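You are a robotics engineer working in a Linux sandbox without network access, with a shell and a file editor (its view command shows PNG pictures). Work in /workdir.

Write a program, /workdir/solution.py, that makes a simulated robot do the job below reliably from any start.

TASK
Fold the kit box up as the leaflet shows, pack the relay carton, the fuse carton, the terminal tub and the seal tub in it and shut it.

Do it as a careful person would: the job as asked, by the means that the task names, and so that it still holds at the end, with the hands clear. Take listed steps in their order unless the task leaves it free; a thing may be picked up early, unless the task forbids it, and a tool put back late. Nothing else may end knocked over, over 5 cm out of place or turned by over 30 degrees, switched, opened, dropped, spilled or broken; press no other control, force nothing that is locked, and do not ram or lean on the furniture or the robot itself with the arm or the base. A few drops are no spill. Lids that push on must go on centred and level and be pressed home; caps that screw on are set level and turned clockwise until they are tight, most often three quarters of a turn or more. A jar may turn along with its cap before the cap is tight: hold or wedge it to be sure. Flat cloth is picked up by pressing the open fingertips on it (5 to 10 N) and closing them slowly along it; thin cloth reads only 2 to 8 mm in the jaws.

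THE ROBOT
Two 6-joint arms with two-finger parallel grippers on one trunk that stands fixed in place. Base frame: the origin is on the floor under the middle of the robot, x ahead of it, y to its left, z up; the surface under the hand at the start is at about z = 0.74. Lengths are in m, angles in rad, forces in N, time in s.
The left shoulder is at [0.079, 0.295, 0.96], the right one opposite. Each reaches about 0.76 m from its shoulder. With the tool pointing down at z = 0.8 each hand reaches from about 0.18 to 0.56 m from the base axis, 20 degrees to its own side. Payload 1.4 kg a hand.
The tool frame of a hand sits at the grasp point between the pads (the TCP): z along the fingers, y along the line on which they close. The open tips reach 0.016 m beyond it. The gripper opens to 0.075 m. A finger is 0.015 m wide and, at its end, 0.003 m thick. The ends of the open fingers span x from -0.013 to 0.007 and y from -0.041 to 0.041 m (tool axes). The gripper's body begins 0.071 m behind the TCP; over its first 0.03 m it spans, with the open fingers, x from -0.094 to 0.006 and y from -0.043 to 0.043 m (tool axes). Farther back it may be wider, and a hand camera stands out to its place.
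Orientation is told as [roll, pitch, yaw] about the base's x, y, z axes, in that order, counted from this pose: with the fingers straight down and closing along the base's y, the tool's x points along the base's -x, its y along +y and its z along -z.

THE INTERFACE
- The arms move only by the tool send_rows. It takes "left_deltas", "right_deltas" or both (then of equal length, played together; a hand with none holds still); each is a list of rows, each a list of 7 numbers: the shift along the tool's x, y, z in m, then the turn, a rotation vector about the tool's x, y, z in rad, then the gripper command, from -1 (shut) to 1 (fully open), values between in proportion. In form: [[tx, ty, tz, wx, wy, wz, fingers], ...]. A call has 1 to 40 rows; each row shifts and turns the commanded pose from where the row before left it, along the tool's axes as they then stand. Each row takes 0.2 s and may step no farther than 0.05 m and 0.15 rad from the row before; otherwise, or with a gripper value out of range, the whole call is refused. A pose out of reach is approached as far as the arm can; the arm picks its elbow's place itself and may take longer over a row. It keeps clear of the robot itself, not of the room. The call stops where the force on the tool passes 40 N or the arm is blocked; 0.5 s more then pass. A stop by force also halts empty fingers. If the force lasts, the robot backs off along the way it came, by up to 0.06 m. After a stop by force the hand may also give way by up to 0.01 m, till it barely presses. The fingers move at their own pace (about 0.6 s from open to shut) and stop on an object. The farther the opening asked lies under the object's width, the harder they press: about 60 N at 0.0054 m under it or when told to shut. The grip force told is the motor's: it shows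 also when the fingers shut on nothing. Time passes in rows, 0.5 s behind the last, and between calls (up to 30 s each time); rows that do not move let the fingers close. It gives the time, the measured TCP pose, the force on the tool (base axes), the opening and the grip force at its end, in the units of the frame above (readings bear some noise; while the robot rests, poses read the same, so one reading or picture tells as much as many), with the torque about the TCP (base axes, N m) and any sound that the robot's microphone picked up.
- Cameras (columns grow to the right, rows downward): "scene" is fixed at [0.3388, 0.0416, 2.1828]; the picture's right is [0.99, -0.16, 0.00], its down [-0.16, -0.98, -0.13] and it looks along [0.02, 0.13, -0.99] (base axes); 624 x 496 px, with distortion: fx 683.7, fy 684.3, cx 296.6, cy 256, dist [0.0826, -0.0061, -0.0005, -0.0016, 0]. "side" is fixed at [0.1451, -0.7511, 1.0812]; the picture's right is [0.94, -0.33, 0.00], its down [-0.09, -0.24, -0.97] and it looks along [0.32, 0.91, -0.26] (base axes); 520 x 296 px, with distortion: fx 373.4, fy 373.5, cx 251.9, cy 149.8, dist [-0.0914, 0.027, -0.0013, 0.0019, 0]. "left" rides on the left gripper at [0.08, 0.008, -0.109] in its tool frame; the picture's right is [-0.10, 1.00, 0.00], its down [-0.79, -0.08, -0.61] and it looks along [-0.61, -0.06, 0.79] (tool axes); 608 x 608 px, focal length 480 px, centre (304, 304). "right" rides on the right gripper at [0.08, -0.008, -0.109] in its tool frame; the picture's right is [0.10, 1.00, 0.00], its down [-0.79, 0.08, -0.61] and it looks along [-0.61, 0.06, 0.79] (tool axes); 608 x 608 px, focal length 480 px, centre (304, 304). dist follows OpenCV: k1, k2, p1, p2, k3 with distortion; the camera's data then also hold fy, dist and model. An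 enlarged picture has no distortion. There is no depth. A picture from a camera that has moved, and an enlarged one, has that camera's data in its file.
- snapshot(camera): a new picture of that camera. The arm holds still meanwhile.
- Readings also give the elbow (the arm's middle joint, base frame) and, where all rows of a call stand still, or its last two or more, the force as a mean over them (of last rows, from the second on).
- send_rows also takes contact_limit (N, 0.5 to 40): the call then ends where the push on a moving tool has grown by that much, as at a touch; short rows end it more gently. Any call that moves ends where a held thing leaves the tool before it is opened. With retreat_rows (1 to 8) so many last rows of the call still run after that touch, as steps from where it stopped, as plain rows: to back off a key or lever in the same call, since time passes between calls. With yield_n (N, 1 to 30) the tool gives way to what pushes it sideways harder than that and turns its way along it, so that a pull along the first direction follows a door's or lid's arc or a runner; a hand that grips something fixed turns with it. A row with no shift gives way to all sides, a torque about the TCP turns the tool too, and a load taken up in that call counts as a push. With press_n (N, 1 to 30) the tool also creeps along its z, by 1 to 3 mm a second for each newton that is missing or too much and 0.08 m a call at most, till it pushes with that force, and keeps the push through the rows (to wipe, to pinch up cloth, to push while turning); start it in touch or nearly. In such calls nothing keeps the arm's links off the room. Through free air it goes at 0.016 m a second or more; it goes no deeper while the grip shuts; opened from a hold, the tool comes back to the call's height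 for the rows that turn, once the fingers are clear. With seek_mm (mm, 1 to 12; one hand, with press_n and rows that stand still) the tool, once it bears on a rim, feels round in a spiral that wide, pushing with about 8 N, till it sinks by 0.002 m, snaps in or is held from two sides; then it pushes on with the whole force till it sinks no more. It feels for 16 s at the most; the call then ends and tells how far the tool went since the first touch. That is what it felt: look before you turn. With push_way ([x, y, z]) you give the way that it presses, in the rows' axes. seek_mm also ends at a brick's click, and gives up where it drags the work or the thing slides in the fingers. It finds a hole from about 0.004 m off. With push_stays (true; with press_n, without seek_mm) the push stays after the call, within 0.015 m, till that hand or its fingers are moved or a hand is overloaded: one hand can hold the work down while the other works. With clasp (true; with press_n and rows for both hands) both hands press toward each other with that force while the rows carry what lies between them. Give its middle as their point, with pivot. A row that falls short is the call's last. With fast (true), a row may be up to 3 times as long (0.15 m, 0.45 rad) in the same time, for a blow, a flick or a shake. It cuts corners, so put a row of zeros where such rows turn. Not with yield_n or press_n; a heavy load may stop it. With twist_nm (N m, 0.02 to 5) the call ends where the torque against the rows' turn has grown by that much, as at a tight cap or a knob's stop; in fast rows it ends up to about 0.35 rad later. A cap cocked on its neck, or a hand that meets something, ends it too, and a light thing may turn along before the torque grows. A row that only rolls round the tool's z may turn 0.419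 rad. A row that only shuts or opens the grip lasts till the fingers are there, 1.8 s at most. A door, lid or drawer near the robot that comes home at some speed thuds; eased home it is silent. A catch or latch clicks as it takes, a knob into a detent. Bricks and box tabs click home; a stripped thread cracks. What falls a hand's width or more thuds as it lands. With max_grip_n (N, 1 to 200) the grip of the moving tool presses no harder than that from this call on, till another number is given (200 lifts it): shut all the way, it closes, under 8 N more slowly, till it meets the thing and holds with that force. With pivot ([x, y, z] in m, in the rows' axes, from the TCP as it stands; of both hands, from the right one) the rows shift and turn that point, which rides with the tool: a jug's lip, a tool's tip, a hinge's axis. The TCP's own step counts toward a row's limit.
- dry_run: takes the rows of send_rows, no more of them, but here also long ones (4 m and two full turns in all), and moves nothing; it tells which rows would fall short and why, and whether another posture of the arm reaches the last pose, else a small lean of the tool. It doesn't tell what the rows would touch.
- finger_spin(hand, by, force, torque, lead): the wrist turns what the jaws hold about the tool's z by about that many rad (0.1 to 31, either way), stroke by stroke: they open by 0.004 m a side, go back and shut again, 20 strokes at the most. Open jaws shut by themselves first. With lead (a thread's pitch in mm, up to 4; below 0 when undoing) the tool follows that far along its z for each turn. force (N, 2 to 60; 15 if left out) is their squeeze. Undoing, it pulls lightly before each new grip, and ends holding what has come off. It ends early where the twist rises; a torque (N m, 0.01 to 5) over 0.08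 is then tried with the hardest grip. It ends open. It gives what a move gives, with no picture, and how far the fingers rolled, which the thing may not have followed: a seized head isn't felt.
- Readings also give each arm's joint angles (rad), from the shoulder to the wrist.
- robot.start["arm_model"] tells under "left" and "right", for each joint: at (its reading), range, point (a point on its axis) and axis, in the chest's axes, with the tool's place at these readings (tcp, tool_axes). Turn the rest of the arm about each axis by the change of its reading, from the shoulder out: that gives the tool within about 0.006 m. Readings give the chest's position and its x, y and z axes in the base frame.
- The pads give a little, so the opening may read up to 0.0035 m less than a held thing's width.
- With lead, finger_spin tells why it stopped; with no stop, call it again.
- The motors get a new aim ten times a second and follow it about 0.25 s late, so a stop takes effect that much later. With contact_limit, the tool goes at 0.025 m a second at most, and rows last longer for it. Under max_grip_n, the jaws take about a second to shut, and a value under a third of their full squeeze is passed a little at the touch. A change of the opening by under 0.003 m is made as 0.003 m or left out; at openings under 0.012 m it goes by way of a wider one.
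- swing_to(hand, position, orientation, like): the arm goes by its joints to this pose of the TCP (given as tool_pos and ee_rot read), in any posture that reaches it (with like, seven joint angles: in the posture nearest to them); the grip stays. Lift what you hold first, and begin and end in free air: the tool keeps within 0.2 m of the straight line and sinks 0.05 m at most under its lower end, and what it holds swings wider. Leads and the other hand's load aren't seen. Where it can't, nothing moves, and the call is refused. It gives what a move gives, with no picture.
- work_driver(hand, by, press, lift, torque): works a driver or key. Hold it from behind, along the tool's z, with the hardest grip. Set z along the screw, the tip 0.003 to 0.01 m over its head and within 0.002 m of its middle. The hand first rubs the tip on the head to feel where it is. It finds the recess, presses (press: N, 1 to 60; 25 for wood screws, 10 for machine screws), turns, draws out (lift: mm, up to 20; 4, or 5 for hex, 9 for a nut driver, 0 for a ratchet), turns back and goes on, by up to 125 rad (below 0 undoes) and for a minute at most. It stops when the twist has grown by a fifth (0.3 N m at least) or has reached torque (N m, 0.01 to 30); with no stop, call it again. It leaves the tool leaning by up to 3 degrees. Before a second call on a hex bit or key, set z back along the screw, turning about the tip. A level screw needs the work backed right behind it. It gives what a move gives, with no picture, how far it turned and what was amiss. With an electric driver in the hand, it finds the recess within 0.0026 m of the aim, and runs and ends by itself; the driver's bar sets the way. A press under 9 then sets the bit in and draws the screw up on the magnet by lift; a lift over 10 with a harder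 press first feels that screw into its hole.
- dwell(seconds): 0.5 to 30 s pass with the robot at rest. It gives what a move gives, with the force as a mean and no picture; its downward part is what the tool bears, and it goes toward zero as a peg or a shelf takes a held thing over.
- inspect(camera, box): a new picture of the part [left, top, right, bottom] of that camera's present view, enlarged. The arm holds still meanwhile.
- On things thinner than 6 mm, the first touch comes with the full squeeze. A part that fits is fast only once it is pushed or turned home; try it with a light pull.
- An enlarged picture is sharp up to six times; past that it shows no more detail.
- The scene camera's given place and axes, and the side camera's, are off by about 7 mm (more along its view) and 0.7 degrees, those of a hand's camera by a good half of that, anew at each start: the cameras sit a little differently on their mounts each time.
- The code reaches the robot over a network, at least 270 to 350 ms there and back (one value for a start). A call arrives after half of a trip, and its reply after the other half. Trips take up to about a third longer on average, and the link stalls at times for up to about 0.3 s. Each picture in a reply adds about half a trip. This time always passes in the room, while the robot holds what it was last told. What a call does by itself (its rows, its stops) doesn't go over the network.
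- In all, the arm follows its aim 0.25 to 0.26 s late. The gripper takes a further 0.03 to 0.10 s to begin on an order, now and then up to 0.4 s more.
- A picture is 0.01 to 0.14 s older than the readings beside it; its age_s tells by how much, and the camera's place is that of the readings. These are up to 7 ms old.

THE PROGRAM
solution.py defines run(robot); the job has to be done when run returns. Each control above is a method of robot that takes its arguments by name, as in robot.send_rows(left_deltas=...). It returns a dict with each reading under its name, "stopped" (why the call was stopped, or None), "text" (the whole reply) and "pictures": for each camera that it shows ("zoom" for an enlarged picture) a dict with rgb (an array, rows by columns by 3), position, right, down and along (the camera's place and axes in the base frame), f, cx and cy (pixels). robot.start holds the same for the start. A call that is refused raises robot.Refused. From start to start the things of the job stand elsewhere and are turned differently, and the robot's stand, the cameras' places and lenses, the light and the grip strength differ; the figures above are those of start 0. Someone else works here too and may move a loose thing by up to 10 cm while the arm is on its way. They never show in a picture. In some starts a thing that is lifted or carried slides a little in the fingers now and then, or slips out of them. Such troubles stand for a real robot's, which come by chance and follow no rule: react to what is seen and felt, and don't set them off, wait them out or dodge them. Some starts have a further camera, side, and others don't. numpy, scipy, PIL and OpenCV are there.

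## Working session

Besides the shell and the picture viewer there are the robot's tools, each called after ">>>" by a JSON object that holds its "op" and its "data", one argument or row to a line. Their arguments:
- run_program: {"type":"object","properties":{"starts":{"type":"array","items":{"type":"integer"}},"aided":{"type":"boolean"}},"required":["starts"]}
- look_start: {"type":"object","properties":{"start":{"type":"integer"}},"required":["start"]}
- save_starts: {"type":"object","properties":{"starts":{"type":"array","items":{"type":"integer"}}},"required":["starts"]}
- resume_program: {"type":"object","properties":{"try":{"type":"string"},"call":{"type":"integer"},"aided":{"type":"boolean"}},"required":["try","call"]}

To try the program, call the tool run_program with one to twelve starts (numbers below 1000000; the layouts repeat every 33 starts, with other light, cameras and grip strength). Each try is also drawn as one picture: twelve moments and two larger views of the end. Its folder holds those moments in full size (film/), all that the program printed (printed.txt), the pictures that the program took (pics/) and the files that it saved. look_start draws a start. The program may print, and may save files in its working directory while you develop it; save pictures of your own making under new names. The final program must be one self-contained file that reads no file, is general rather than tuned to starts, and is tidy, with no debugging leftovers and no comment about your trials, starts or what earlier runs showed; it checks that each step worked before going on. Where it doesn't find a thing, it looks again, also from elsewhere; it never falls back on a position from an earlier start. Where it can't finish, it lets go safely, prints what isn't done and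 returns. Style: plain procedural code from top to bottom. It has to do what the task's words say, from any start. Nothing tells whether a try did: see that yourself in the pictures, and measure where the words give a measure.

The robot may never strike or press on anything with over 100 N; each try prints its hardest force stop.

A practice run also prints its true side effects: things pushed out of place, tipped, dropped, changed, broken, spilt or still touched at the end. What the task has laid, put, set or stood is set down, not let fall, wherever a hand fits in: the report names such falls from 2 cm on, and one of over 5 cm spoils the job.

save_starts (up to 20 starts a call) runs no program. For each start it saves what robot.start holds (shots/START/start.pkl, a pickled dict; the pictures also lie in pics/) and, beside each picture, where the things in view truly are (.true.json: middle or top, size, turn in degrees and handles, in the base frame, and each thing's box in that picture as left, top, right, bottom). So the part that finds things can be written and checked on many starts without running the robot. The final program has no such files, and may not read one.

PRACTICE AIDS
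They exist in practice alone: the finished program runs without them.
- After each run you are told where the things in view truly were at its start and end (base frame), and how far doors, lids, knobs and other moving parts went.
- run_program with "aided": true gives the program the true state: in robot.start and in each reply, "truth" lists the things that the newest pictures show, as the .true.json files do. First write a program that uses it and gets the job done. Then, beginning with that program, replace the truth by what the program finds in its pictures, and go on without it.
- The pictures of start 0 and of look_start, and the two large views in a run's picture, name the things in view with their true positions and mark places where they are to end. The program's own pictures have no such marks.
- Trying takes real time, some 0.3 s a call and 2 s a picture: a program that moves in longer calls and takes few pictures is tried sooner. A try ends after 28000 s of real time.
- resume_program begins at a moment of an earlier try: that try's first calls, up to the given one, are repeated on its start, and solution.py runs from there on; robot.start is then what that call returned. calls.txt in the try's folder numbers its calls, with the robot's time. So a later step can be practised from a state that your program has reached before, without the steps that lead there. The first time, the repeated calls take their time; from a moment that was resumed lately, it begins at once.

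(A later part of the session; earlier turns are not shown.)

```bash
cd /workdir; grep -n "def bearable" -A28 dev/steps.py; grep -n "def slant" -A14 dev/steps.py; grep -n "def hold_floor" -A50 dev/steps.py; grep -n "def stance2" -A16 dev/steps.py; grep -n "bearable" dev/*.py
```

```text
45:def bearable(hand, goal):
46-    """A step whose force makes no joint give by more than 0.25 rad, lest the arm count as blocked."""
47-    give = abs(push_torques(hand, joints_for(hand, goal.pose), goal.force) / STIFFNESS).max()
48-    return goal._replace(force=goal.force * 0.25 / max(give, 0.25))
49-
50-
51-def hold_floor(hand, x, y, press=16, stance=None, check=True):
52-    """Press the floor of the box to the bench; a stretched arm presses less, or it would give too far."""
53-    if not stance:
54-        stance, y, press = stance2(-90, 28, slant(hand, 12)), y - slant(hand, 25), press - slant(hand, 0.33 * press)
55-    high = max(18, (present(hand).pose[2, 3] - TABLE) / MM)
56-    follow({hand: [step(hand, (x, y, z), stance) for z in (high, 18)]})
57-    if check:
58-        look_before(hand)
59-    follow({hand: [step(hand, (x, y, 3), stance, force=(0, 0, -f)) for f in (0, press)]}, 0.04)
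60-
61-
62-def lift_hand(hand, z=85):
63-    M, width, _ = present(hand)
64-    follow({hand: [Step(M, width), Step(shifted(M, UP * max(TABLE + z * MM - M[2, 3], 0)), width)]})
65-
66-
67-def stand_by(hand):
68-    """Wait beside the box, or nearer to the robot where the arm or the leaflet leaves no room there."""
69-    for back in range(0, 31, 5):
70-        goal = step(hand, (170, -3 * back, 85), stance2(-90, 15, back))
71-        if joint_room(hand, goal.pose) > 0.2 and stand_gaps(hand_points(goal.pose, 0)).min() > 0.035:
72-            break
73-    lift_hand(hand)
40:def slant(hand, most):
41-    """A share of the most (degrees or mm) by which a hand leans or keeps toward the robot where the blank is far for it."""
42-    return np.interp(np.linalg.norm(S.x[:2] - SHOULDER[hand][:2]), (0.53, 0.575), (0, most))
43-
44-
45-def bearable(hand, goal):
46-    """A step whose force makes no joint give by more than 0.25 rad, lest the arm count as blocked."""
47-    give = abs(push_torques(hand, joints_for(hand, goal.pose), goal.force) / STIFFNESS).max()
48-    return goal._replace(force=goal.force * 0.25 / max(give, 0.25))
49-
50-
51-def hold_floor(hand, x, y, press=16, stance=None, check=True):
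52-    """Press the floor of the box to the bench; a stretched arm presses less, or it would give too far."""
53-    if not stance:
54-        stance, y, press = stance2(-90, 28, slant(hand, 12)), y - slant(hand, 25), press - slant(hand, 0.33 * press)
51:def hold_floor(hand, x, y, press=16, stance=None, check=True):
52-    """Press the floor of the box to the bench; a stretched arm presses less, or it would give too far."""
53-    if not stance:
54-        stance, y, press = stance2(-90, 28, slant(hand, 12)), y - slant(hand, 25), press - slant(hand, 0.33 * press)
55-    high = max(18, (present(hand).pose[2, 3] - TABLE) / MM)
56-    follow({hand: [step(hand, (x, y, z), stance) for z in (high, 18)]})
57-    if check:
58-        look_before(hand)
59-    follow({hand: [step(hand, (x, y, 3), stance, force=(0, 0, -f)) for f in (0, press)]}, 0.04)
60-
61-
62-def lift_hand(hand, z=85):
63-    M, width, _ = present(hand)
64-    follow({hand: [Step(M, width), Step(shifted(M, UP * max(TABLE + z * MM - M[2, 3], 0)), width)]})
65-
66-
67-def stand_by(hand):
68-    """Wait beside the box, or nearer to the robot where the arm or the leaflet leaves no room there."""
69-    for back in range(0, 31, 5):
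70-        goal = step(hand, (170, -3 * back, 85), stance2(-90, 15, back))
71-        if joint_room(hand, goal.pose) > 0.2 and stand_gaps(hand_points(goal.pose, 0)).min() > 0.035:
72-            break
73-    lift_hand(hand)
74-    travel(hand, goal)
75-    anchor(hand)
76-
77-
78-def edge_point(radius, angle, bite, lean):
79-    """Distance out and height of a fingertip whose pad bears on the edge of a flap (mm)."""
80-    slope = min(lean, 90 - angle)
81-    return (radius * cos(angle) + 1.5 * sin(angle) - bite * sin(slope),
82-            1.5 + radius * sin(angle) - 1.5 * cos(angle) - bite * cos(slope))
83-
84-
85-def reached(hand):
86-    """Where the fingertips are, in the terms of step()."""
87-    return (inv(box_place()) @ core.tip(hand))[:3, 3] / MM * [SIGN[hand], 1, 1]
88-
89-
90-def prise_side(hand):
91-    """Lift a side wall by friction on its edge, higher each time, until it stays clear of the bench."""
92-    def P(x, z, force=(0, 0, 0)):
93-        return bearable(hand, step(hand, (x, y, z), (-90, 0, 6), 36, 0, force))
94-    name, y = hand[0] + 'side', -slant(hand, 45)
95-    follow({hand: [P(140, 70), P(137, 9)]})
96-    if fold(name) > 3:
97-        expect(name, fold(name), 8)
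98-    look_before(hand)
99-    for top in (27, 30, 35, 40):
100-        if fold(name) > 6:
101-            return
35:def stance2(camera, sideways, back):
36-    """A stance from a lean to the hand's own side and a lean toward the front of the box."""
37-    return camera, np.arctan2(-back, sideways) / DEG, np.hypot(sideways, back)
38-
39-
40-def slant(hand, most):
41-    """A share of the most (degrees or mm) by which a hand leans or keeps toward the robot where the blank is far for it."""
42-    return np.interp(np.linalg.norm(S.x[:2] - SHOULDER[hand][:2]), (0.53, 0.575), (0, most))
43-
44-
45-def bearable(hand, goal):
46-    """A step whose force makes no joint give by more than 0.25 rad, lest the arm count as blocked."""
47-    give = abs(push_torques(hand, joints_for(hand, goal.pose), goal.force) / STIFFNESS).max()
48-    return goal._replace(force=goal.force * 0.25 / max(give, 0.25))
49-
50-
51-def hold_floor(hand, x, y, press=16, stance=None, check=True):
dev/steps.py:45:def bearable(hand, goal):
dev/steps.py:93:        return bearable(hand, step(hand, (x, y, z), (-90, 0, 6), 36, 0, force))
```

```bash
cd /workdir; sed -n 1,40p dev/steps.py; sed -n 90,602p dev/steps.py
```

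```text
import core
from core import *


def step(hand, place, stance, width=0, pad=None, force=(0, 0, 0)):
    """A step in the box's axes (mm, degrees, N) as told for the right hand; the left hand's is its mirror image.

    With pad (a bearing), the place is not the middle between the tips but the tip of the finger on that side.
    """
    R = attitude(*stance)
    aside = 0 if pad is None else np.sign(R[:, 1] @ [cos(pad), sin(pad), 0]) * width / 2
    place = np.array(place) - aside * R[:, 1]
    mirror = np.diag([SIGN[hand], 1, 1])
    return Step(at(*mirror @ place, mirror @ R @ np.diag([1, SIGN[hand], 1])), width, rz(S.x[5]) @ mirror @ force)


def wait(seconds):
    reply = S.robot.dwell(seconds=seconds)
    note(reply)
    if reply.get('stopped'):
        raise Lost(reply['stopped'])
    core.trace('wait')  #dev


def work(hand, goal, way, pushes, lag):
    """Go to a step, pushing harder and harder one way while the fingertips lag (mm). Gives whether they get there."""
    way = rz(S.x[5]) @ way
    for extra in pushes:
        follow({hand: [goal._replace(force=goal.force + extra * way)]}, 0.04, rest=2)
        if (goal.pose - tip(hand))[:3, 3] @ way < lag * MM:
            return True
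    return False


def stance2(camera, sideways, back):
    """A stance from a lean to the hand's own side and a lean toward the front of the box."""
    return camera, np.arctan2(-back, sideways) / DEG, np.hypot(sideways, back)


def slant(hand, most):
def prise_side(hand):
    """Lift a side wall by friction on its edge, higher each time, until it stays clear of the bench."""
    def P(x, z, force=(0, 0, 0)):
        return bearable(hand, step(hand, (x, y, z), (-90, 0, 6), 36, 0, force))
    name, y = hand[0] + 'side', -slant(hand, 45)
    follow({hand: [P(140, 70), P(137, 9)]})
    if fold(name) > 3:
        expect(name, fold(name), 8)
    look_before(hand)
    for top in (27, 30, 35, 40):
        if fold(name) > 6:
            return
        top -= int(43 * sin(fold(name)))
        follow({hand: [P(135, 0, (0, 0, -4)), P(129, 0, (-13, 0, -4))]}, 0.03, rest=2)
        lift = [P(129, min(z, top), (-13, 0, 0)) for z in range(6, top + 12, 3)]
        follow({hand: lift + [P(121, top - 3), P(121, 62), P(142, 62), P(142, 9)]}, 0.1)
        expect(name, 12, 6)
        look(hand, name)
    if fold(name) < 3:
        raise Lost('the side wall lies flat')


def push_side(hand):
    """Bend a side wall well past upright and hold it there. Where the arm would be stretched, the hand leans toward the robot."""
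    y, first = -slant(hand, 36), slant(hand, 7)
    last = 19 * (joint_room(hand, step(hand, (50, 0, 20), (-90, 0, 5), 36, 0).pose) < 0.35)

    def P(angle, push):
        lean = np.interp(angle, (20, 90, 150), (25, 15, 5))
        out, z = edge_point(43, angle, np.interp(angle, (5, 60, 110), (3, 7, 10)), lean)
        rise, stance = min(lean, 90 - angle), stance2(-90, lean, np.interp(angle, (20, 110), (first, last)))
        return step(hand, (86.5 + out, y, max(z, 0)), stance, 36, 0, (-push * cos(rise), 0, push * sin(rise)))
    under = [step(hand, (x, y, 0), stance2(-90, 25, first), 36, 0, (-f, 0, -3)) for x, f in ((139, 0), (129, 7))]
    follow({hand: under}, 0.03, rest=2)
    follow({hand: [P(a, np.interp(a, (20, 45, 70, 120, 135, 150), (8, 4, 3, 3, 5, 9))) for a in range(10, 151, 10)]}, 0.035)
    wait(25)
    back = [P(a, 0) for a in range(135, 65, -15)]
    follow({hand: back + [step(hand, (108, y, 70), stance2(-90, 15, first), 36, 0)]}, 0.05)
    expect(hand[0] + 'side', 85, 6)
    expect(hand[0] + 'fe', -6, 8)
    expect(hand[0] + 'be', -6, 8)


def turn_ear(hand, end):
    """Swing the front (end -1) or back (end 1) ear inward; a back ear is pushed low down at first, or it digs into the floor."""
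    def P(angle, rise=0, push=0):
        c, s, low = cos(angle), sin(angle), np.interp(angle, (55, 105), (1, 0)) * (end > 0)
        stance = (stance2(min(90 - angle, 45), 18, -3) if end < 0 else
                  stance2(15 * far - 90, 17 + 10 * low, np.interp(angle, (20, 90), (18, 15)) + 6 * far))
        radius = 36 + 2 * low
        place = 90 - radius * s + 6 * c, end * (63.2 + radius * c + 6 * s), 22 - 7 * low + rise
        return step(hand, place, stance, 46 * (end > 0), 0, (-push * c, -push * end * s, 0))
    far = min(slant(hand, 1.8), 1)
    follow({hand: [P(-25, 60), P(-25)]})
    look_before(hand)
    follow({hand: [P(angle, push=1) for angle in np.linspace(0, 132, 10)]}, 0.04, 0.3)
    wait(10)
    follow({hand: [P(102), P(72), P(67, 50)]}, 0.06)
    expect(hand[0] + ('fe' if end < 0 else 'be'), 82, 8)


def raise_side(hand):
    hold_floor(OTHER[hand], 34, 0, 20)
    if fold(hand[0] + 'side') < 20:
        prise_side(hand)
    push_side(hand)


def turn_ears(hand):
    """Swing both ears of one side inward, and look at them with the other hand's camera."""
    ears = {1: hand[0] + 'be', -1: hand[0] + 'fe'}
    hold_floor(OTHER[hand], 34, 0)
    for end, name in ears.items():
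        if fold(name) < 72:
            turn_ear(hand, end)
    stand_by(hand)
    lift_hand(OTHER[hand])
    follow({OTHER[hand]: [step(OTHER[hand], (70, 0, 100), (-10, -60, 15 + slant(OTHER[hand], 15)), 75)]})
    look(OTHER[hand], *ears.values())


def on_blank(name, place, **folds):
    """A point of a panel (mm, as told on the flat blank) and the panel's axes, in the box's axes, at these folds."""
    angles = S.x[FOLDS].copy()
    for key, degrees in folds.items():
        angles[NAMES.index(key) - 1] = degrees * DEG
    F = panel_frames(frame(p=(0, 0, CARD / 2)), angles)[NAMES.index(name)]
    return apply(F, np.array(place) * MM) / MM, F[:3, :3]


def posed(hand, place, R, width, force=(0, 0, 0)):
    mirror = np.diag([SIGN[hand], 1, 1])
    return Step(at(*mirror @ place, mirror @ R @ np.diag([1, SIGN[hand], 1])), width, rz(S.x[5]) @ mirror @ force)


def pinch(hand, name, place, bearing, camera, width, back_off=0, force=(0, 0, 0), **folds):
    """A step with the jaws about a panel's faces, the fingers pointing along a bearing of the flat blank."""
    point, axes = on_blank(name, (*place, 0), **folds)
    z = np.array([cos(bearing), sin(bearing), 0])
    x = camera * np.cross(UP, z)
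    R = axes @ np.stack([x, np.cross(z, x), z], 1)
    return posed(hand, point - back_off * R[:, 2], R, width, force)


def put_estimate(place):
    S.x[:2], S.x[5] = place[:2, 3], yaw_of(place) * DEG


def give_way(place, points, least):
    """Shift a place until these points of the box stay so far from the leaflet's stand."""
    while stand_gaps(apply(place, points)).min() < least:
        place = shifted(place, S.stand[:3, :3] @ [-0.002, -0.003, 0])
    return place


def shift_box(hand, place):
    """Carry the pinched box to another place, round the leaflet's stand."""
    start = box_place()
    grip, rim = inv(start) @ present(hand).pose, apply(inv(start), rim_in_room(panel_frames(box_pose(), S.x[FOLDS])))
    least = min(0.02, *(stand_gaps(apply(end, rim)).min() for end in (start, place)))
    way = [give_way(between(start, place, share), rim, least) for share in (0.2, 0.4, 0.6, 0.8)]
    put_estimate(place)
    follow({hand: [Step(B @ grip, 0) for B in (*way, place)]}, 0.05, 0.3)
    box_may_have_moved(0.003, 0.02)


def on_wall(hand, z, width):
    return step(hand, (87, 5, z), stance2(-90, 0, 8), width)


def take_wall(hand):
    travel(hand, on_wall(hand, 85, 30), on_wall(hand, 55, 30))
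    look_before(hand)
    follow({hand: [on_wall(hand, 22, 30)]}, 0.08)
    set_grip(hand, 0)


def slip_under(hand, beside, under):
    follow({hand: [beside._replace(pose=shifted(beside.pose, UP * height)) for height in (0.08, 0.014)]}, 0.12)
    follow({hand: [beside, under]}, 0.04)


BESIDE_ROLL = stance2(-45, 33, -6)


def raise_front():
    """Tilt the tray by a back ear, lay the flat front panels on a finger of the other hand, and bend them up with that."""
    def on_ear(z, width, tilt=0):
        there, pivot = step('right', (-52, 63.5, z), stance2(0, 28, 0), width), box_place() @ frame(p=(0.0865, 0.0665, 0))
        return there._replace(pose=pivot @ frame(ry(tilt * DEG) @ rx(-0.2 * tilt * DEG)) @ inv(pivot) @ there.pose)

    def under(front=0, out=0, push=0):
        R, width = rx(-0.4 * front * DEG) @ attitude(*stance2(-90, 63, 2)), np.interp(front, (0, 50), (42, 70))
        point, _ = on_blank('inner', (60 + out, -151, -1.5 - np.interp(front, (0, 75), (11, 27))), front=front, top=0, inner=0)
        point[2] = max(point[2], 5)
        return posed('left', point + np.sign(R[2, 1]) * R[:, 1] * width / 2, R, width, push * np.array([-0.3, sin(front), cos(front)]))
    travel('right', on_ear(85, 30), on_ear(58, 30))
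    look_before('right')
    follow({'right': [on_ear(18, 30)]}, 0.08)
    set_grip('right', 0)
    follow({'right': [on_ear(20, 0, 9)]}, 0.05)
    slip_under('left', under(out=48), under())
    settle(['left'], 0.003, 2)
    follow({'right': [on_ear(18, 0, 4)]}, 0.05)
    set_grip('right', 26)
    follow({'right': [on_ear(62, 26, 4)]})
    hold_floor('right', 16, 8, 22, BESIDE_ROLL, False)
    follow({'left': [under(a, 0, f) for a, f in ((12, 4), (25, 4.5), (40, 3.5), (55, 3), (75, 3))]}, 0.05)
    wait(5)
    follow({'left': [under(55), under(35), under(26), under(26, 56)]}, 0.06)
    expect('front', 33, 10)
    follow({'left': [step('left', (110, -140, 70), stance2(-10, 25, 10), 30)]})
    look('left', 'front')


def roll_point(front, top, inner, bite, lean):
    """Where a fingertip bears on the outside of the inner wall near its edge, and the slope of that contact."""
    angles = np.cumsum([front, top, inner])
    slope = min(lean, 90 - angles[2])
    y = -66.5 - cos(angles) @ [43, 6.9, 39.8] - 1.5 * sin(angles[2]) + bite * sin(slope)
    z = 1.5 + sin(angles) @ [43, 6.9, 39.8] - 1.5 * cos(angles[2]) - bite * cos(slope)
    return y, z, slope


ROLL = [  # front, top, inner, lean, opening, push
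    (28, 7, 6, 25, 0, 4), (42, 7, 6, 25, 0, 3), (58, 6, 5, 22, 0, 2.5), (75, 6, 5, 18, 14, 2.5), (90, 8, 7, 12, 24, 3),
    (92, 18, 14, 8, 32, 7), (92, 32, 12, 6, 36, 6), (92, 48, 10, 6, 42, 5), (92, 68, 9, 10, 46, 5), (91, 85, 12, 14, 46, 8)]
FOLD_DOWN = [  # height of the outer fingertip, opening, lean, downward push
    (35, 39, 14, 6), (28, 39, 8, 8), (24, 37, 3, 6), (20, 31, 0, 4), (17, 24, 0, 2), (17, 18, 0, 0)]


def roll_front(hand):
    """Push the front wall upright and on over its top, till the inner wall lies level over the tray."""
    def P(front, top, inner, lean, width=0, push=0, off=0, x=29):
        y, z, slope = roll_point(*np.maximum([front, top, inner], [fold('front'), fold('top'), fold('inner')]), 13, lean - 10)
        return step(hand, (x, y - 3 * max(cos(slope), 0) - off, max(z, 3)), stance2(0, 30 - 0.5 * lean, lean), width, 90,
                    (0, push * cos(slope), push * sin(slope)))
    beside = P(0, 0, 0, 20, off=22, x=150)
    follow({hand: [beside._replace(pose=shifted(beside.pose, UP * 0.03)), P(0, 0, 0, 22, off=22, x=90), P(0, 0, 0, 25, off=18)]})
    look_before(hand)
    if fold('front') < 15:
        raise Lost('the front wall lies flat')
    follow({hand: [P(0, 0, 0, 25)] + [P(*row) for row in ROLL[:6] if row[0] > fold('front')]}, 0.04)
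    if not work(hand, P(*ROLL[6]), [0, 1, 0], (0, 2, 4, 6), 10):
        return False
    follow({hand: [P(*row) for row in ROLL[7:]]}, 0.04)
    return work(hand, P(*ROLL[-1]), -UP, (0, 2, 4, 6), 6) and reached(hand)[1] > -72


def on_front(hand, z, width, lean=0, down=0, back=0, y=-68):
    """The outer finger on the outside of the front wall."""
    return step(hand, (30, y, z), stance2(0, 30 - 0.5 * max(lean, 0), lean), width, -90, (0, back, -down))


def straddle_front(hand):
    """Stand a front wall that is curled already upright with the outer finger, the inner one over the inner wall."""
    def P(front, off=0, up=0, push=0):
        point, _ = on_blank('front', (30, -100, -1.5), front=front)
        return on_front(hand, point[2] + up, 48, 28, back=push, y=point[1] - off)
    follow({hand: [P(fold('front'), 20, 60), P(fold('front'), 20)]})
    follow({hand: [P(front, push=2.5) for front in np.linspace(fold('front'), 90, 4)]}, 0.04)
    return True


def fold_down(hand):
    """Press the inner wall down into the tray with the inner finger, while the outer one backs the front wall."""
    return all(work(hand, on_front(hand, z, width, lean, down, 3), -UP, range(0, 17, 2), 5) for z, width, lean, down in FOLD_DOWN)


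def lock_front(hand):
    """Squeeze the inner wall to the front wall, then ease the grip while the other hand presses the tabs home."""
    def about(z, back, width=0):
        return step(hand, (30, -60 - (z > 20) * 3, z), stance2(0, 30, back), width)

    def on_top(z, push=0):
        return step(other, (52, -62, z), stance2(-80, 36, 0), force=(0, 0, -push))
    other = OTHER[hand]
    for k in range(3):
        set_grip(hand, 0, max_grip_n=200)
        for back in (3, 6, 9, 12):
            follow({hand: [about(17, back)]}, 0.03, 0.2, rest=2)
            if S.now[hand + '_gripper_width'] < 0.0115:
                break
        if S.now[hand + '_gripper_width'] < 0.006:
            break
        follow({hand: [about(17, 0)]}, 0.03, 0.2)
        if k == 0:
            follow({other: [step(other, (x, 14, z), BESIDE_ROLL) for x, z in ((33, 3), (56, 60))] + [on_top(62), on_top(56)]}, 0.1)
            settle([other], 0.0015, 2)
        for squeeze in (16, 10, 6):
            follow({other: [on_top(47), on_top(47, 6)]}, 0.03)
            follow({hand: [about(17, 0)]}, rest=4, max_grip_n=squeeze)
            follow({other: [on_top(46, 20)]}, rest=5)
            if 'click' in S.heard:
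                break
        follow({other: [on_top(47), on_top(57)]})
        if 'click' in S.heard:
            break
        set_grip(hand, 20)
    if S.width[other] == 0 and reached(other)[2] > 30:
        follow({other: [step(other, (90, -62, 85), stance2(-80, 36, 0))]})
    return 'click' in S.heard


def fold_front(hand='left'):
    S.heard = ''
    hold_floor(OTHER[hand], 33, 14, 20, BESIDE_ROLL)
    folds = {'front': 45}
    if (straddle_front if fold('top') + fold('inner') > 85 else roll_front)(hand):
        folds = {'front': 52, 'top': 54, 'inner': max(fold('inner'), 4)}
        if fold_down(hand):
            folds = {'front': 90, 'top': 84, 'inner': 95} if lock_front(hand) else {'front': 52, 'top': 52, 'inner': 56}
    M, width, _ = present(hand)
    follow({hand: [Step(M, width), Step(M, max(width, 36)), Step(shifted(M, rz(S.x[5]) @ [0, -0.015, 0.05]), max(width, 36))]},
           0.06, max_grip_n=200)
    for name, degrees in folds.items():
        expect(name, degrees, 2 if 'click' in S.heard else 6)
    for name in ('rside', 'lside', 'rfe', 'lfe') * ('click' in S.heard):
        expect(name, 90, 1.5)


def raise_lid(place):
    def under(back=0, lid=0, out=0, push=0):
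        angle = back + lid
        point, _ = on_blank('lid', (96 + out, np.interp(angle, (30, 90), (168, 196)), -1.5), back=back, lid=lid)
        point += [0, 7 * sin(angle), -18 * max(cos(angle), 0)]
        point[2] = max(point[2], 4)
        return step('right', point, stance2(-90, 52, 12), 0, force=(0, -push * sin(angle), push * cos(angle)))
    take_wall('left')
    follow({'left': [on_wall('left', 57, 0)]}, 0.05)
    shift_box('left', place)
    slip_under('right', under(out=45), under())
    follow({'left': [on_wall('left', 26, 0)]}, 0.05)
    set_grip('left', 30)
    follow({'left': [on_wall('left', 70, 30)]})
    hold_floor('left', 32, -12, 18, stance2(20, 26, 14), False)
    follow({'right': [under(b, 5, 0, f) for b, f in ((10, 3), (20, 3), (35, 2), (50, 1.5), (65, 1.5), (80, 1.5), (92, 2))]}, 0.05)
    follow({'right': [under(91, a, 0, f) for a, f in ((15, 4), (28, 4), (40, 3))]}, 0.05)
    wait(10)
    follow({'right': [under(b, a) for b, a in ((75, 30), (60, 24), (45, 15))] + [under(42, 12, 45)]}, 0.06)
    expect('back', 48, 6)
    expect('lid', 20, 6)


def sloped(slope):
    """The folds of back wall and lid when the lid is drawn from its rest to this slope."""
    extra = slope - fold('back') - fold('lid')
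    return {'back': fold('back') + 0.6 * extra, 'lid': fold('lid') + 0.4 * extra}


def on_flap(hand, width=0, back_off=0, slope=86, flap=0, place=(52, 220), bearing=215):
    return pinch(hand, 'flap', place, bearing, 1, width, back_off, **sloped(slope), flap=flap)


def take_lid(upright=86):
    """Hold the box down, put the right hand's open jaws about the top of the leaning lid and draw it upright with them."""
    def P(slope, width, back_off=0):
        R = rz(-0.45 * (upright - slope) * DEG) @ on_flap('right', slope=upright).pose[:3, :3]
        return Step(frame(R, on_flap('right', slope=slope).pose[:3, 3] - back_off * MM * R[:, 2]), width)
    hold_floor('left', 34, -12, 18, stance2(20, 26, 14))
    leaning = fold('back') + fold('lid')
    follow({'right': [P(leaning - 2, 60, 55)]})
    look_before('right')
    follow({'right': [P(leaning - 2, 60), P((leaning + upright) / 2, 44), P(upright, 16)]}, 0.07)
    for panel, degrees in sloped(upright).items():
        expect(panel, degrees, 2)


def on_wing(hand, wing, width=0, back_off=0):
    return pinch(hand, 'rwing', (100, 176), 204, 1, width, back_off, **sloped(86), rwing=wing)


def astride(hand, x, front, width, push=0):
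    """The jaws astride the upright lid's side edge, the front pad this far before the lid."""
    middle, _ = on_blank('lid', (x, 164, front - width / 2), **sloped(86))
    there = posed(hand, middle, np.eye(3), width, (-push, 0, 0))
    return there._replace(pose=frame(on_wing(hand, 0).pose[:3, :3], there.pose[:3, 3]))


def twist_wing(hand, last=113):
    """Pinch a wing and twist it inward as far as the hand can."""
    follow({hand: [on_wing(hand, 0, 40, 45), on_wing(hand, 0, 40), on_wing(hand, 0, 14)]}, 0.08)
    set_grip(hand, 0)
    follow({hand: [on_wing(hand, a) for a in np.linspace(0, last, 9)]}, 0.05, 0.4, rest=15)
    follow({hand: [on_wing(hand, a) for a in (96, 80, 64)]}, 0.05, 0.4)
    set_grip(hand, 24)
    follow({hand: [on_wing(hand, 64, 24, 36), on_wing(hand, 34, 30, 38), astride(hand, 130, 22, 38)]}, 0.08)


def lay_wing_over(hand):
    """Slide the jaws over the lid's edge, so that they lay the wing over against the lid. Gives whether they get there."""
    follow({hand: [astride(hand, 130, 22, 38), astride(hand, 104, 22, 38)]}, 0.08)
    settle([hand], 0.0015, 3)
    follow({hand: [astride(hand, 92, 22, 38), astride(hand, 79, 22, 38, 1.5)]}, 0.03)
    follow({hand: [astride(hand, 70, 22, 30, 2), astride(hand, 50, 22, 26, 2.5)]}, 0.03, rest=2)
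    there = reached(hand)[0] < 68
    if there:
        settle([hand], 0.004, 2)
        follow({hand: [astride(hand, 48, 11, 12.5, 1)]}, 0.03)
        wait(5)
    follow({hand: [astride(hand, 50, 38, 42), astride(hand, 100, 38, 56), astride(hand, 132, 38, 56)]}, 0.05)
    return there


def fold_wing(hand):
    name = hand[0] + 'wing'
    if fold(name) < 30:
        twist_wing(hand)
    for _ in range(3):
        there = lay_wing_over(hand)
        expect(name, 92, 5)
        look('scene', name)
        if there and fold(name) > 82:
            return


def fold_wings():
    """Each hand folds its wing while the other holds the lid upright."""
    take_lid()
    set_grip('right', 0)
    lift_hand('left')
    follow({'left': [step('left', (170, 0, 100), (-60, 0, 40))]})
    fold_wing('left')
    follow({'left': [on_flap('left', 30, 62), on_flap('left', 30), on_flap('left', 14)]}, 0.08)
    set_grip('left', 0)
    set_grip('right', 30)
    follow({'right': [on_flap('right', 30, 70)]}, 0.08)
    fold_wing('right')
    set_grip('left', 40)
    follow({'left': [on_flap('left', 40, 70)]}, 0.06)
    expect('back', 48, 5)
    expect('lid', 20, 5)


def fold_flap(last=120):
    """Pinch the flap and turn it forward, while the lid leans back to spare the wrist."""
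    def P(flap, slope, width=0, back_off=0):
        return on_flap('right', width, back_off, slope, flap, (50, 257), 229)
    take_lid()
    follow({'right': [P(0, 86, 16), P(0, 86, 14)]}, 0.06)
    set_grip('right', 0)
    follow({'right': [P(a, np.interp(a, (0, 20, 120), (86, 80, 41))) for a in np.linspace(0, last, 12)]}, 0.05, 0.4)
    wait(8)
    follow({'right': [P(last * 0.8, 54), P(last * 0.58, 64)]}, 0.05, 0.4)
    set_grip('right', 18)
    follow({'right': [P(last * 0.58, 64, 18, 50)]}, 0.06)
    expect('flap', 0.58 * last, 8)
    expect('back', 41, 6)
    expect('lid', 20, 6)


def on_lid(hand, back, lid, push=0, x=60, along=75, clear=0):
    slope = back + lid
    point, axes = on_blank('lid', (x, 109.8 + along, -1.5 - clear - np.interp(slope, (100, 180), (7, 2))), back=back, lid=lid)
    return step(hand, point, stance2(-90, np.interp(slope, (100, 180), (52, 35)), 12), force=push * axes[:, 2])


def on_corner(hand, gape, flap, wider=0, above=0, push=0):
    """The open jaws astride the fold between lid and flap, one fingertip on each."""
    folds = {'back': 90, 'lid': 90 - gape, 'flap': flap}
    upper, _ = on_blank('lid', (20, 208, -1.5), **folds)
    lower, axes = on_blank('flap', (20, 254, -1.5), **folds)
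    across = upper - lower
    return step(hand, (upper + lower) / 2 + UP * above, stance2(0, 18, np.arctan2(across[2], across[1]) / DEG),
                np.linalg.norm(across) + wider, force=push * axes[:, 2] - 1.2 * UP * (above == 0))


def spread_walls():
    """Push the side walls outward, as far as their ears let them, to make room for the wings."""
    def both(*steps):
        return {hand: [step(hand, (x, -18, z), stance2(-90, 12, 6), force=(push, 0, 0)) for x, z, push in steps] for hand in HANDS}
    follow(both((73, 85, 0), (73, 58, 0)))
    for hand in HANDS:
        look_before(hand)
    follow(both((73, 33, 0), (79, 33, 0), (79, 33, 5)), 0.04, rest=6)
    follow(both((76, 33, 0), (76, 58, 0), (110, 85, 0)), 0.06)


def on_roll(z, width, y=-63, back=0):
    return step('left', (45, y, z), stance2(0, 12, back), width)


def swing_lid():
    """Push the lid over, while the other hand holds the box at first. Gives whether its wings go in between the walls."""
    back, lid = fold('back'), fold('lid')
    follow({'left': [on_roll(85, 34), on_roll(60, 34)],
            'right': [on_lid('right', back, lid, x=140, clear=15), on_lid('right', back, lid, clear=15)]}, 0.1)
    look_before('left')
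    follow({'left': [on_roll(32, 34)]}, 0.06)
    set_grip('left', 0)
    follow({'right': [on_lid('right', b, a, f) for b, a, f in ((back, lid, 0), (60, 22, 0.5), (75, 25, 0.8), (86, 27, 1))]}, 0.05)
    set_grip('left', 30)
    follow({'left': [on_roll(56, 30, back=15), on_roll(60, 30, -115, 15)]}, 0.1)
    follow({'right': [on_lid('right', 90, a, 2.2) for a in (36, 47, 59)]}, 0.05, rest=2)
    lag = (reached('right') - on_blank('lid', (60, 184.8, -5), back=90, lid=59)[0]) @ [0, sin(31), cos(31)]
    expect('back', 90, 1)
    expect('lid', 59 - 0.76 * lag, 5)
    box_may_have_moved(0.003, 0.03)
    if look('left', 'lid') and fold('lid') > 50:
        return True
    way = [on_lid('right', b, a) for b, a in ((90, 42), (80, 30), (60, 24))]
    follow({'right': way + [on_lid('right', 49, 23, x=x, clear=15) for x in (60, 140)]}, 0.05)
    expect('back', 49, 5)
    expect('lid', 23, 5)
    return False


def behind_box(x, y, z, push=0):
    return step('right', (x, y, z), stance2(-72, 46, -7), force=(0, -push, 0))


def tuck_flap():
    """Bend the flap in behind the front wall, with a finger behind the box. Bent too far, it would not hold the lid."""
    follow({'right': [on_lid('right', 90, 59, 2.2)]}, 0.05)
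    settle(['right'], 0.003, 2)
    follow({'left': [on_roll(125, 40, -115, 10), on_corner('left', 32, 70, 6, 25), on_corner('left', 32, 70, 6, 4)]}, 0.1)
    follow({'left': [on_corner('left', 26, 70, 4)]}, 0.04)
    follow({'right': [on_lid('right', 90, 58, clear=15), behind_box(70, 92, 75), behind_box(40, 92, 14), behind_box(-8, 88, 10)]}, 0.1)
    follow({'right': [behind_box(-8, 75, 10)]}, 0.03)
    extra = 0
    for gape, flap, push in (25, 85, 2), (25, 100, 3.9), (24, 108, 4.6), (21, 108, 4.6), (17, 108, 4.5), (11, 104, 3.9):
        goals = {'left': on_corner('left', gape, flap, push=push + extra), 'right': behind_box(-8, 75, 10, max(push + extra - 2, 0))}
        follow({hand: [goal] for hand, goal in goals.items()}, 0.02)
        left, right = ((tip(hand) - goal.pose)[:3, 3] @ box_place()[:3, 1] / MM for hand, goal in goals.items())
        extra = np.clip(extra - 0.3 * (left - right - 4.5), -1.5, 1) * (flap > 90)
    follow({'left': [on_top(10, 35, 20, 2), on_top(6, 32, 10, 3), on_top(0, 31, 0, 4), on_top(0, 31, 0, 6)],
            'right': [behind_box(-8, y, 10) for y in (75, 75, 80, 88)]}, 0.03)
    wait(10)
    follow({'left': [on_top(0), on_top(25)], 'right': [behind_box(20, 92, 14), behind_box(60, 92, 60)]}, 0.03)
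    stand_by('right')
    check_lid()


def on_top(gape, width=31, lean=0, push=0):
    """A fingertip on the lid near its front edge, the other before the box."""
    point, _ = on_blank('lid', (20, 208, -1.5), back=90, lid=90 - gape)
    return step('left', point, stance2(0, 18, lean), width, 90, (0, 0, -push))


def press_lid():
    """Press a lid whose flap is in the rest of the way."""
    follow({'left': [on_top(35)]}, 0.1)
    follow({'left': [on_top(0, push=4), on_top(0, push=9)]}, 0.03)
    wait(20)
    follow({'left': [on_top(0), on_top(25)]}, 0.03)
    check_lid()


def check_lid():
    for name, degrees in (('back', 88), ('lid', 92), ('flap', 86)):
        expect(name, degrees, 4)
    follow({'left': [step('left', (130, -20, 85), stance2(-10, 22, 5), 75)]})
    look('left', 'lid', 'back')
```

```bash
cd /workdir; cat dev/main.py; cat dev/go.py; cat solution.py
```

```text
import core
from core import *
from steps import *
from items import *
from moves import *

# ---------------------------------------------------------------- the job


def attempt(what, action, done, *doubtful):
    """Do a step, and again if need be, until the box is seen to be as it should."""
    for _ in range(3):
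        if done():
            return
        core.trace('BEGIN ' + what)  #dev
        earlier = S.x[FOLDS].copy()
        try:
            action()
        except Lost:
            core.trace('LOST')  #dev
            release(*HANDS)
        for hand in HANDS:
            stand_by(hand)
        locate(*doubtful, earlier=earlier)
    if not done():
        raise Unfinished(what + ' did not work')


def bring_to(part):
    place = best_place(part)
    attempt('moving the box', lambda: move_by_wall(place), lambda: is_at(place, 0.018, 5))


def look_round():
    withdraw(*HANDS)
    survey(take('scene'))
    search_box(180)
    locate()
    for hand in HANDS:
        calibrate(hand, 4)
    locate()
    survey(take('scene'))


def make_ready():
    lay_out()
    for hand in HANDS:
        calibrate(hand, 3)
    for hand in HANDS:
        stand_by(hand)


def fold_sides():
    for hand in ('right', 'left'):
        side = hand[0] + 'side'
        attempt('raising the %s wall' % hand, lambda: raise_side(hand), lambda: fold(side) > 76, side)
    for hand in HANDS:
        bring_to(hand + ' ears')
        attempt('turning the %s ears in' % hand, lambda: turn_ears(hand), lambda: min(fold(hand[0] + 'fe'), fold(hand[0] + 'be')) > 72)


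def close_front():
    def lift_and_roll():
        bring_to('front')
        attempt('raising the front wall', raise_front, lambda: fold('front') > 17)
        bring_to('front')
        fold_front()
    attempt('rolling the front wall', lift_and_roll, lambda: 'click' in S.heard and fold('front') > 80, 'front', 'top', 'inner')


def stand_lid():
    def lift():
        if joint_room('left', on_wall('left', 55, 30).pose) < 0.08:
            bring_to('lid')
        raise_lid(best_place('lid'))
    attempt('raising the lid', lift, lambda: fold('back') + fold('lid') > 55, 'back')
    bring_to('wings')


def fold_lid():
    attempt('folding the wings', fold_wings, lambda: min(fold('rwing'), fold('lwing')) > 60, 'rwing', 'lwing')
    bring_to('shut')
    attempt('folding the flap', fold_flap, lambda: fold('flap') > 40, 'flap')


def pack_all():
    withdraw(*HANDS)
    for _ in range(14):
        locate()
        missing = [name for name in ITEMS if not (find_item(name) and packed(name))]
        if not missing:
            return
        pack(missing[0])
    raise Unfinished('the %s could not be packed' % ' and the '.join(missing))


def close_box():
    def shut():
        if fold('back') + fold('lid') > 160:
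            return press_lid()
        bring_to('shut')
        for hand in HANDS:
            stand_by(hand)
        spread_walls()
        if swing_lid():
            tuck_flap()
    attempt('shutting the lid', shut, lambda: fold('back') + fold('lid') > 174, 'lid', 'rwing', 'lwing')
    withdraw(*HANDS)


STAGES = [
    ('finding the blank', look_round), ('laying it out', make_ready), ('folding the sides and the ears', fold_sides),
    ('locking the front wall', close_front), ('raising the lid', stand_lid), ('folding the wings and the flap', fold_lid),
    ('packing the box', pack_all), ('shutting the box', close_box)]


def carry_out(stage):
    """Do a stage; where a hand runs into something, let go, find the box again and take the stage up once more."""
    for _ in range(2):
        try:
            return stage()
        except Lost:
            core.trace('LOST STAGE')  #dev
            release(*HANDS)
            withdraw(*HANDS)
            locate()
    stage()


def run(robot):
    begin(robot)
    for k, (_, stage) in enumerate(STAGES):
        try:
            carry_out(stage)
        except (Unfinished, Lost, robot.Refused) as trouble:
            print('Stopped: %s. Not done: %s.' % (trouble, ', '.join(what for what, _ in STAGES[k:])))
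            with contextlib.suppress(Lost, robot.Refused):
                release(*HANDS)
                withdraw(*HANDS)
            return
    print('The box is folded, packed and shut.')
"""development driver: stages with checkpoints"""
from dbg import *
import dbg, main, traceback, glob, subprocess
def find_ck(robot):
    t=robot.start['clock']
    out=subprocess.run('grep -H CHECKPOINT /workdir/runs/0[6-9]*/log.txt /workdir/runs/[1-9]*/log.txt',shell=True,capture_output=True,text=True).stdout
    best=None
    for l in out.splitlines():
        w=l.split(); 
        if abs(float(w[w.index('clock')+1])-t)<4:
            p=os.path.dirname(l.split(':')[0])+'/ck_%s.pkl'%w[2]; st=pickle.load(open(p,'rb'))[1]
            if 'left_tool_pos' not in robot.start or np.allclose(st['now']['left_tool_pos'],robot.start['left_tool_pos'],atol=1e-3): best=p,w[2]
    return best
def go(robot,last=None,first=None,ck=None):
    names=[f.__name__ for _,f in main.STAGES]; k=0
    if ck: load(robot,glob.glob('/workdir/runs/'+ck)[0]); k=names.index(first)
    elif robot.start['clock']>1:
        p,name=find_ck(robot); load(robot,p); k=names.index(first or name)+(first is None); log('FROM',p)
    else: begin(Wrap(robot))
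    try:
        for _,f in main.STAGES[k:names.index(last)+1 if last else 99]:
            main.carry_out(f); log('STAGE',f.__name__,status([])); save(f.__name__)
        print('done',status([]))
    except Unfinished as e: log('UNFINISHED',e); print('UNFINISHED',e); release(*HANDS); withdraw(*HANDS)
    except Exception: log('CRASH',traceback.format_exc()); print('CRASH',traceback.format_exc()[-300:])
import sys; sys.path.insert(0,'/workdir/dev')
from go import *
def run(robot): go(robot)
```

```bash
cd /workdir; sed -n '/^def joint_room/,$p' dev/core.py | head -150; grep -n "^def " dev/core.py
```

```text
def joint_room(hand, M):
    """How far (rad) the arm is from its nearest limit with the fingertips at M."""
    q = joints_for(hand, M)
    return min((q - Q_LOW).min(), (Q_HIGH - q).min(), q[2] + 1.05)


def travel(hand, *goals, speed=0.18):
    """Go along straight lines, turning the hand the way round that the wrist allows."""
    path, before = [], present(hand)
    for goal in goals:
        A, B = joints_for(hand, before.pose), joints_for(hand, goal.pose)
        for s in (1 / 3, 2 / 3) if abs(A - B).max() > 1 else ():
            halfway = frame(fk(hand, A + s * (B - A))[:3, :3], between(before.pose, goal.pose, s)[:3, 3])
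            path.append(Step(halfway, before.width + s * (goal.width - before.width)))
        path.append(goal)
        before = goal
    follow({hand: path}, speed, 0.7)


def withdraw(*hands):
    """Take hands back to the robot, out of the way and out of the view from above."""
    for hand in hands:
        goal = frame(attitude(-SIGN[hand] * 110), [0.2, -SIGN[hand] * 0.31, TABLE + 0.18])
        M, width, _ = present(hand)
        raised = shifted(M, UP * max(TABLE + 0.1 - M[2, 3], 0))
        while joint_room(hand, raised) < 0 and apart(raised, M)[0] < 0.12:
            raised = shifted(raised, 0.01 * unit(SHOULDER[hand] - raised[:3, 3]))
        if apart(M, goal)[0] > 0.01:
            travel(hand, Step(raised, width), Step(goal, 75), speed=0.22)
        anchor(hand)


def release(*hands):
    """Take the force off hands, lower what they carry till it rests, open their fingers and back them off a little."""
    S.goal.clear()
    for hand in hands:
        M, width = tip(hand), S.now[hand + '_gripper_width'] / MM
        if S.width[hand] == 0 and width > 15:
            with contextlib.suppress(Lost):
                follow({hand: [Step(shifted(M, UP * (TABLE + 0.004 - M[2, 3])), 0)]}, contact_limit=10)
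        follow({hand: [Step(tip(hand), S.width[hand])]})
    for hand in hands:
        M, width = tip(hand), max(S.now[hand + '_gripper_width'] / MM + 10, 20)
        set_grip(hand, min(width, 75), rest=3, max_grip_n=200)
        follow({hand: [Step(M @ frame(p=(0, 0, -0.035)), width)]}, 0.08)


def look_out(hand, point):
    """A picture of the bench about a point from a hand's camera."""
    out = (point - SHOULDER[hand]) * [1, 1, 0]
    place = SHOULDER[hand] + unit(out) * np.clip(np.linalg.norm(out) - 0.04, 0.2, 0.4)
    M = frame(attitude(np.arctan2(-out[1], -out[0]) / DEG), [place[0], place[1], TABLE + 0.17])
    while stand_gaps(hand_points(M, 75)).min() < 0.04:
        M = shifted(M, -0.01 * unit(out))
    travel(hand, Step(M, 75), speed=0.22)
    return take(hand)
36:def sin(degrees):
40:def cos(degrees):
44:def rx(a):
49:def ry(a):
54:def rz(a):
59:def rotmat(v):
63:def rotvec(R):
67:def frame(R=np.eye(3), p=(0, 0, 0)):
73:def inv(M):
77:def apply(M, p):
81:def shifted(M, d):
85:def between(A, B, s):
90:def apart(A, B):
94:def unit(v):
98:def wrap(a):
117:def links(hand, q):
131:def fk(hand, q):
135:def ik(hand, M):
149:def push_torques(hand, q, force):
155:def weight_torques(hand, q):
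166:def mirrored(outline):
170:def both_halves(outline):
210:def panel_frames(B, angles):
219:def rim_points(step):
235:def rim_in_room(F):
239:def within(outline, xy):
246:def first_hit(F, eye, X):
273:def start_estimate():
285:def box_pose(x=None):
290:def fold(name):
294:def expect(name, degrees, doubt):
301:def box_may_have_moved(shift, turn):
306:def joint_errors(e, hand, q, slack):
311:def mount(e):
315:def tool(hand, x=None):
321:def tip(hand):
326:def joints_for(hand, M, slack=np.zeros(6)):
333:def camera_pose(camera, picture, x):
342:def camera_on_tool(side):
351:def camera_jacobian(camera, picture, x):
363:def project(picture, C, X):
375:def fuse(H, residual):
385:def hues(camera, picture):
401:def gripper_parts(width):
415:def hands_mask(camera, picture, C):
429:def sample(image, points):
433:def card_mask(red, blue, light):
437:def bench_mask(red, blue, light):
441:def on_box(picture, C, mask):
450:def card_edges(camera, picture, C):
470:def outline_in_view(picture, C, F):
488:def edge_rows(picture, C, F, X, panel, n, J_camera):
499:def match_view(camera, picture, edges, x, reaches):
528:def absorb(camera, picture, wary=1):
550:def take(camera):
556:def take_close(centre, radius):
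574:def plan_view(camera, picture, image):
580:def free_spots(camera, picture):
587:def survey(picture):
610:def stand_gaps(points):
616:def evidence(camera, picture):
631:def contradiction(x, eye, ends, card, area):
638:def guess_folds(names, sights):
649:def leapt(camera, before):
654:def look(camera, *doubtful):
671:def look_before(hand):
683:def search_box(turn):
704:def absorb_fingertips(hand, picture):
736:def told_pose(reply, hand):
740:def note(reply):
762:def begin(robot):
776:def play(aims, rest=0, **options):
815:def anchor(hand):
828:def present(hand):
832:def follow(paths, speed=0.15, turn=0.6, rest=1, **options):
861:def astray(hand):
866:def settle(hands, tolerance, rounds):
881:def set_grip(hand, width, **options):
886:def attitude(camera, lean_to=0.0, lean=0.0):
892:def place_of(x, y, yaw):
896:def yaw_of(place):
900:def box_place():
904:def at(x, y, z, R):
909:def hand_points(M, width):
916:def room_gap(points):
922:def joint_room(hand, M):
928:def travel(hand, *goals, speed=0.18):
941:def withdraw(*hands):
954:def release(*hands):
969:def look_out(hand, point):
```

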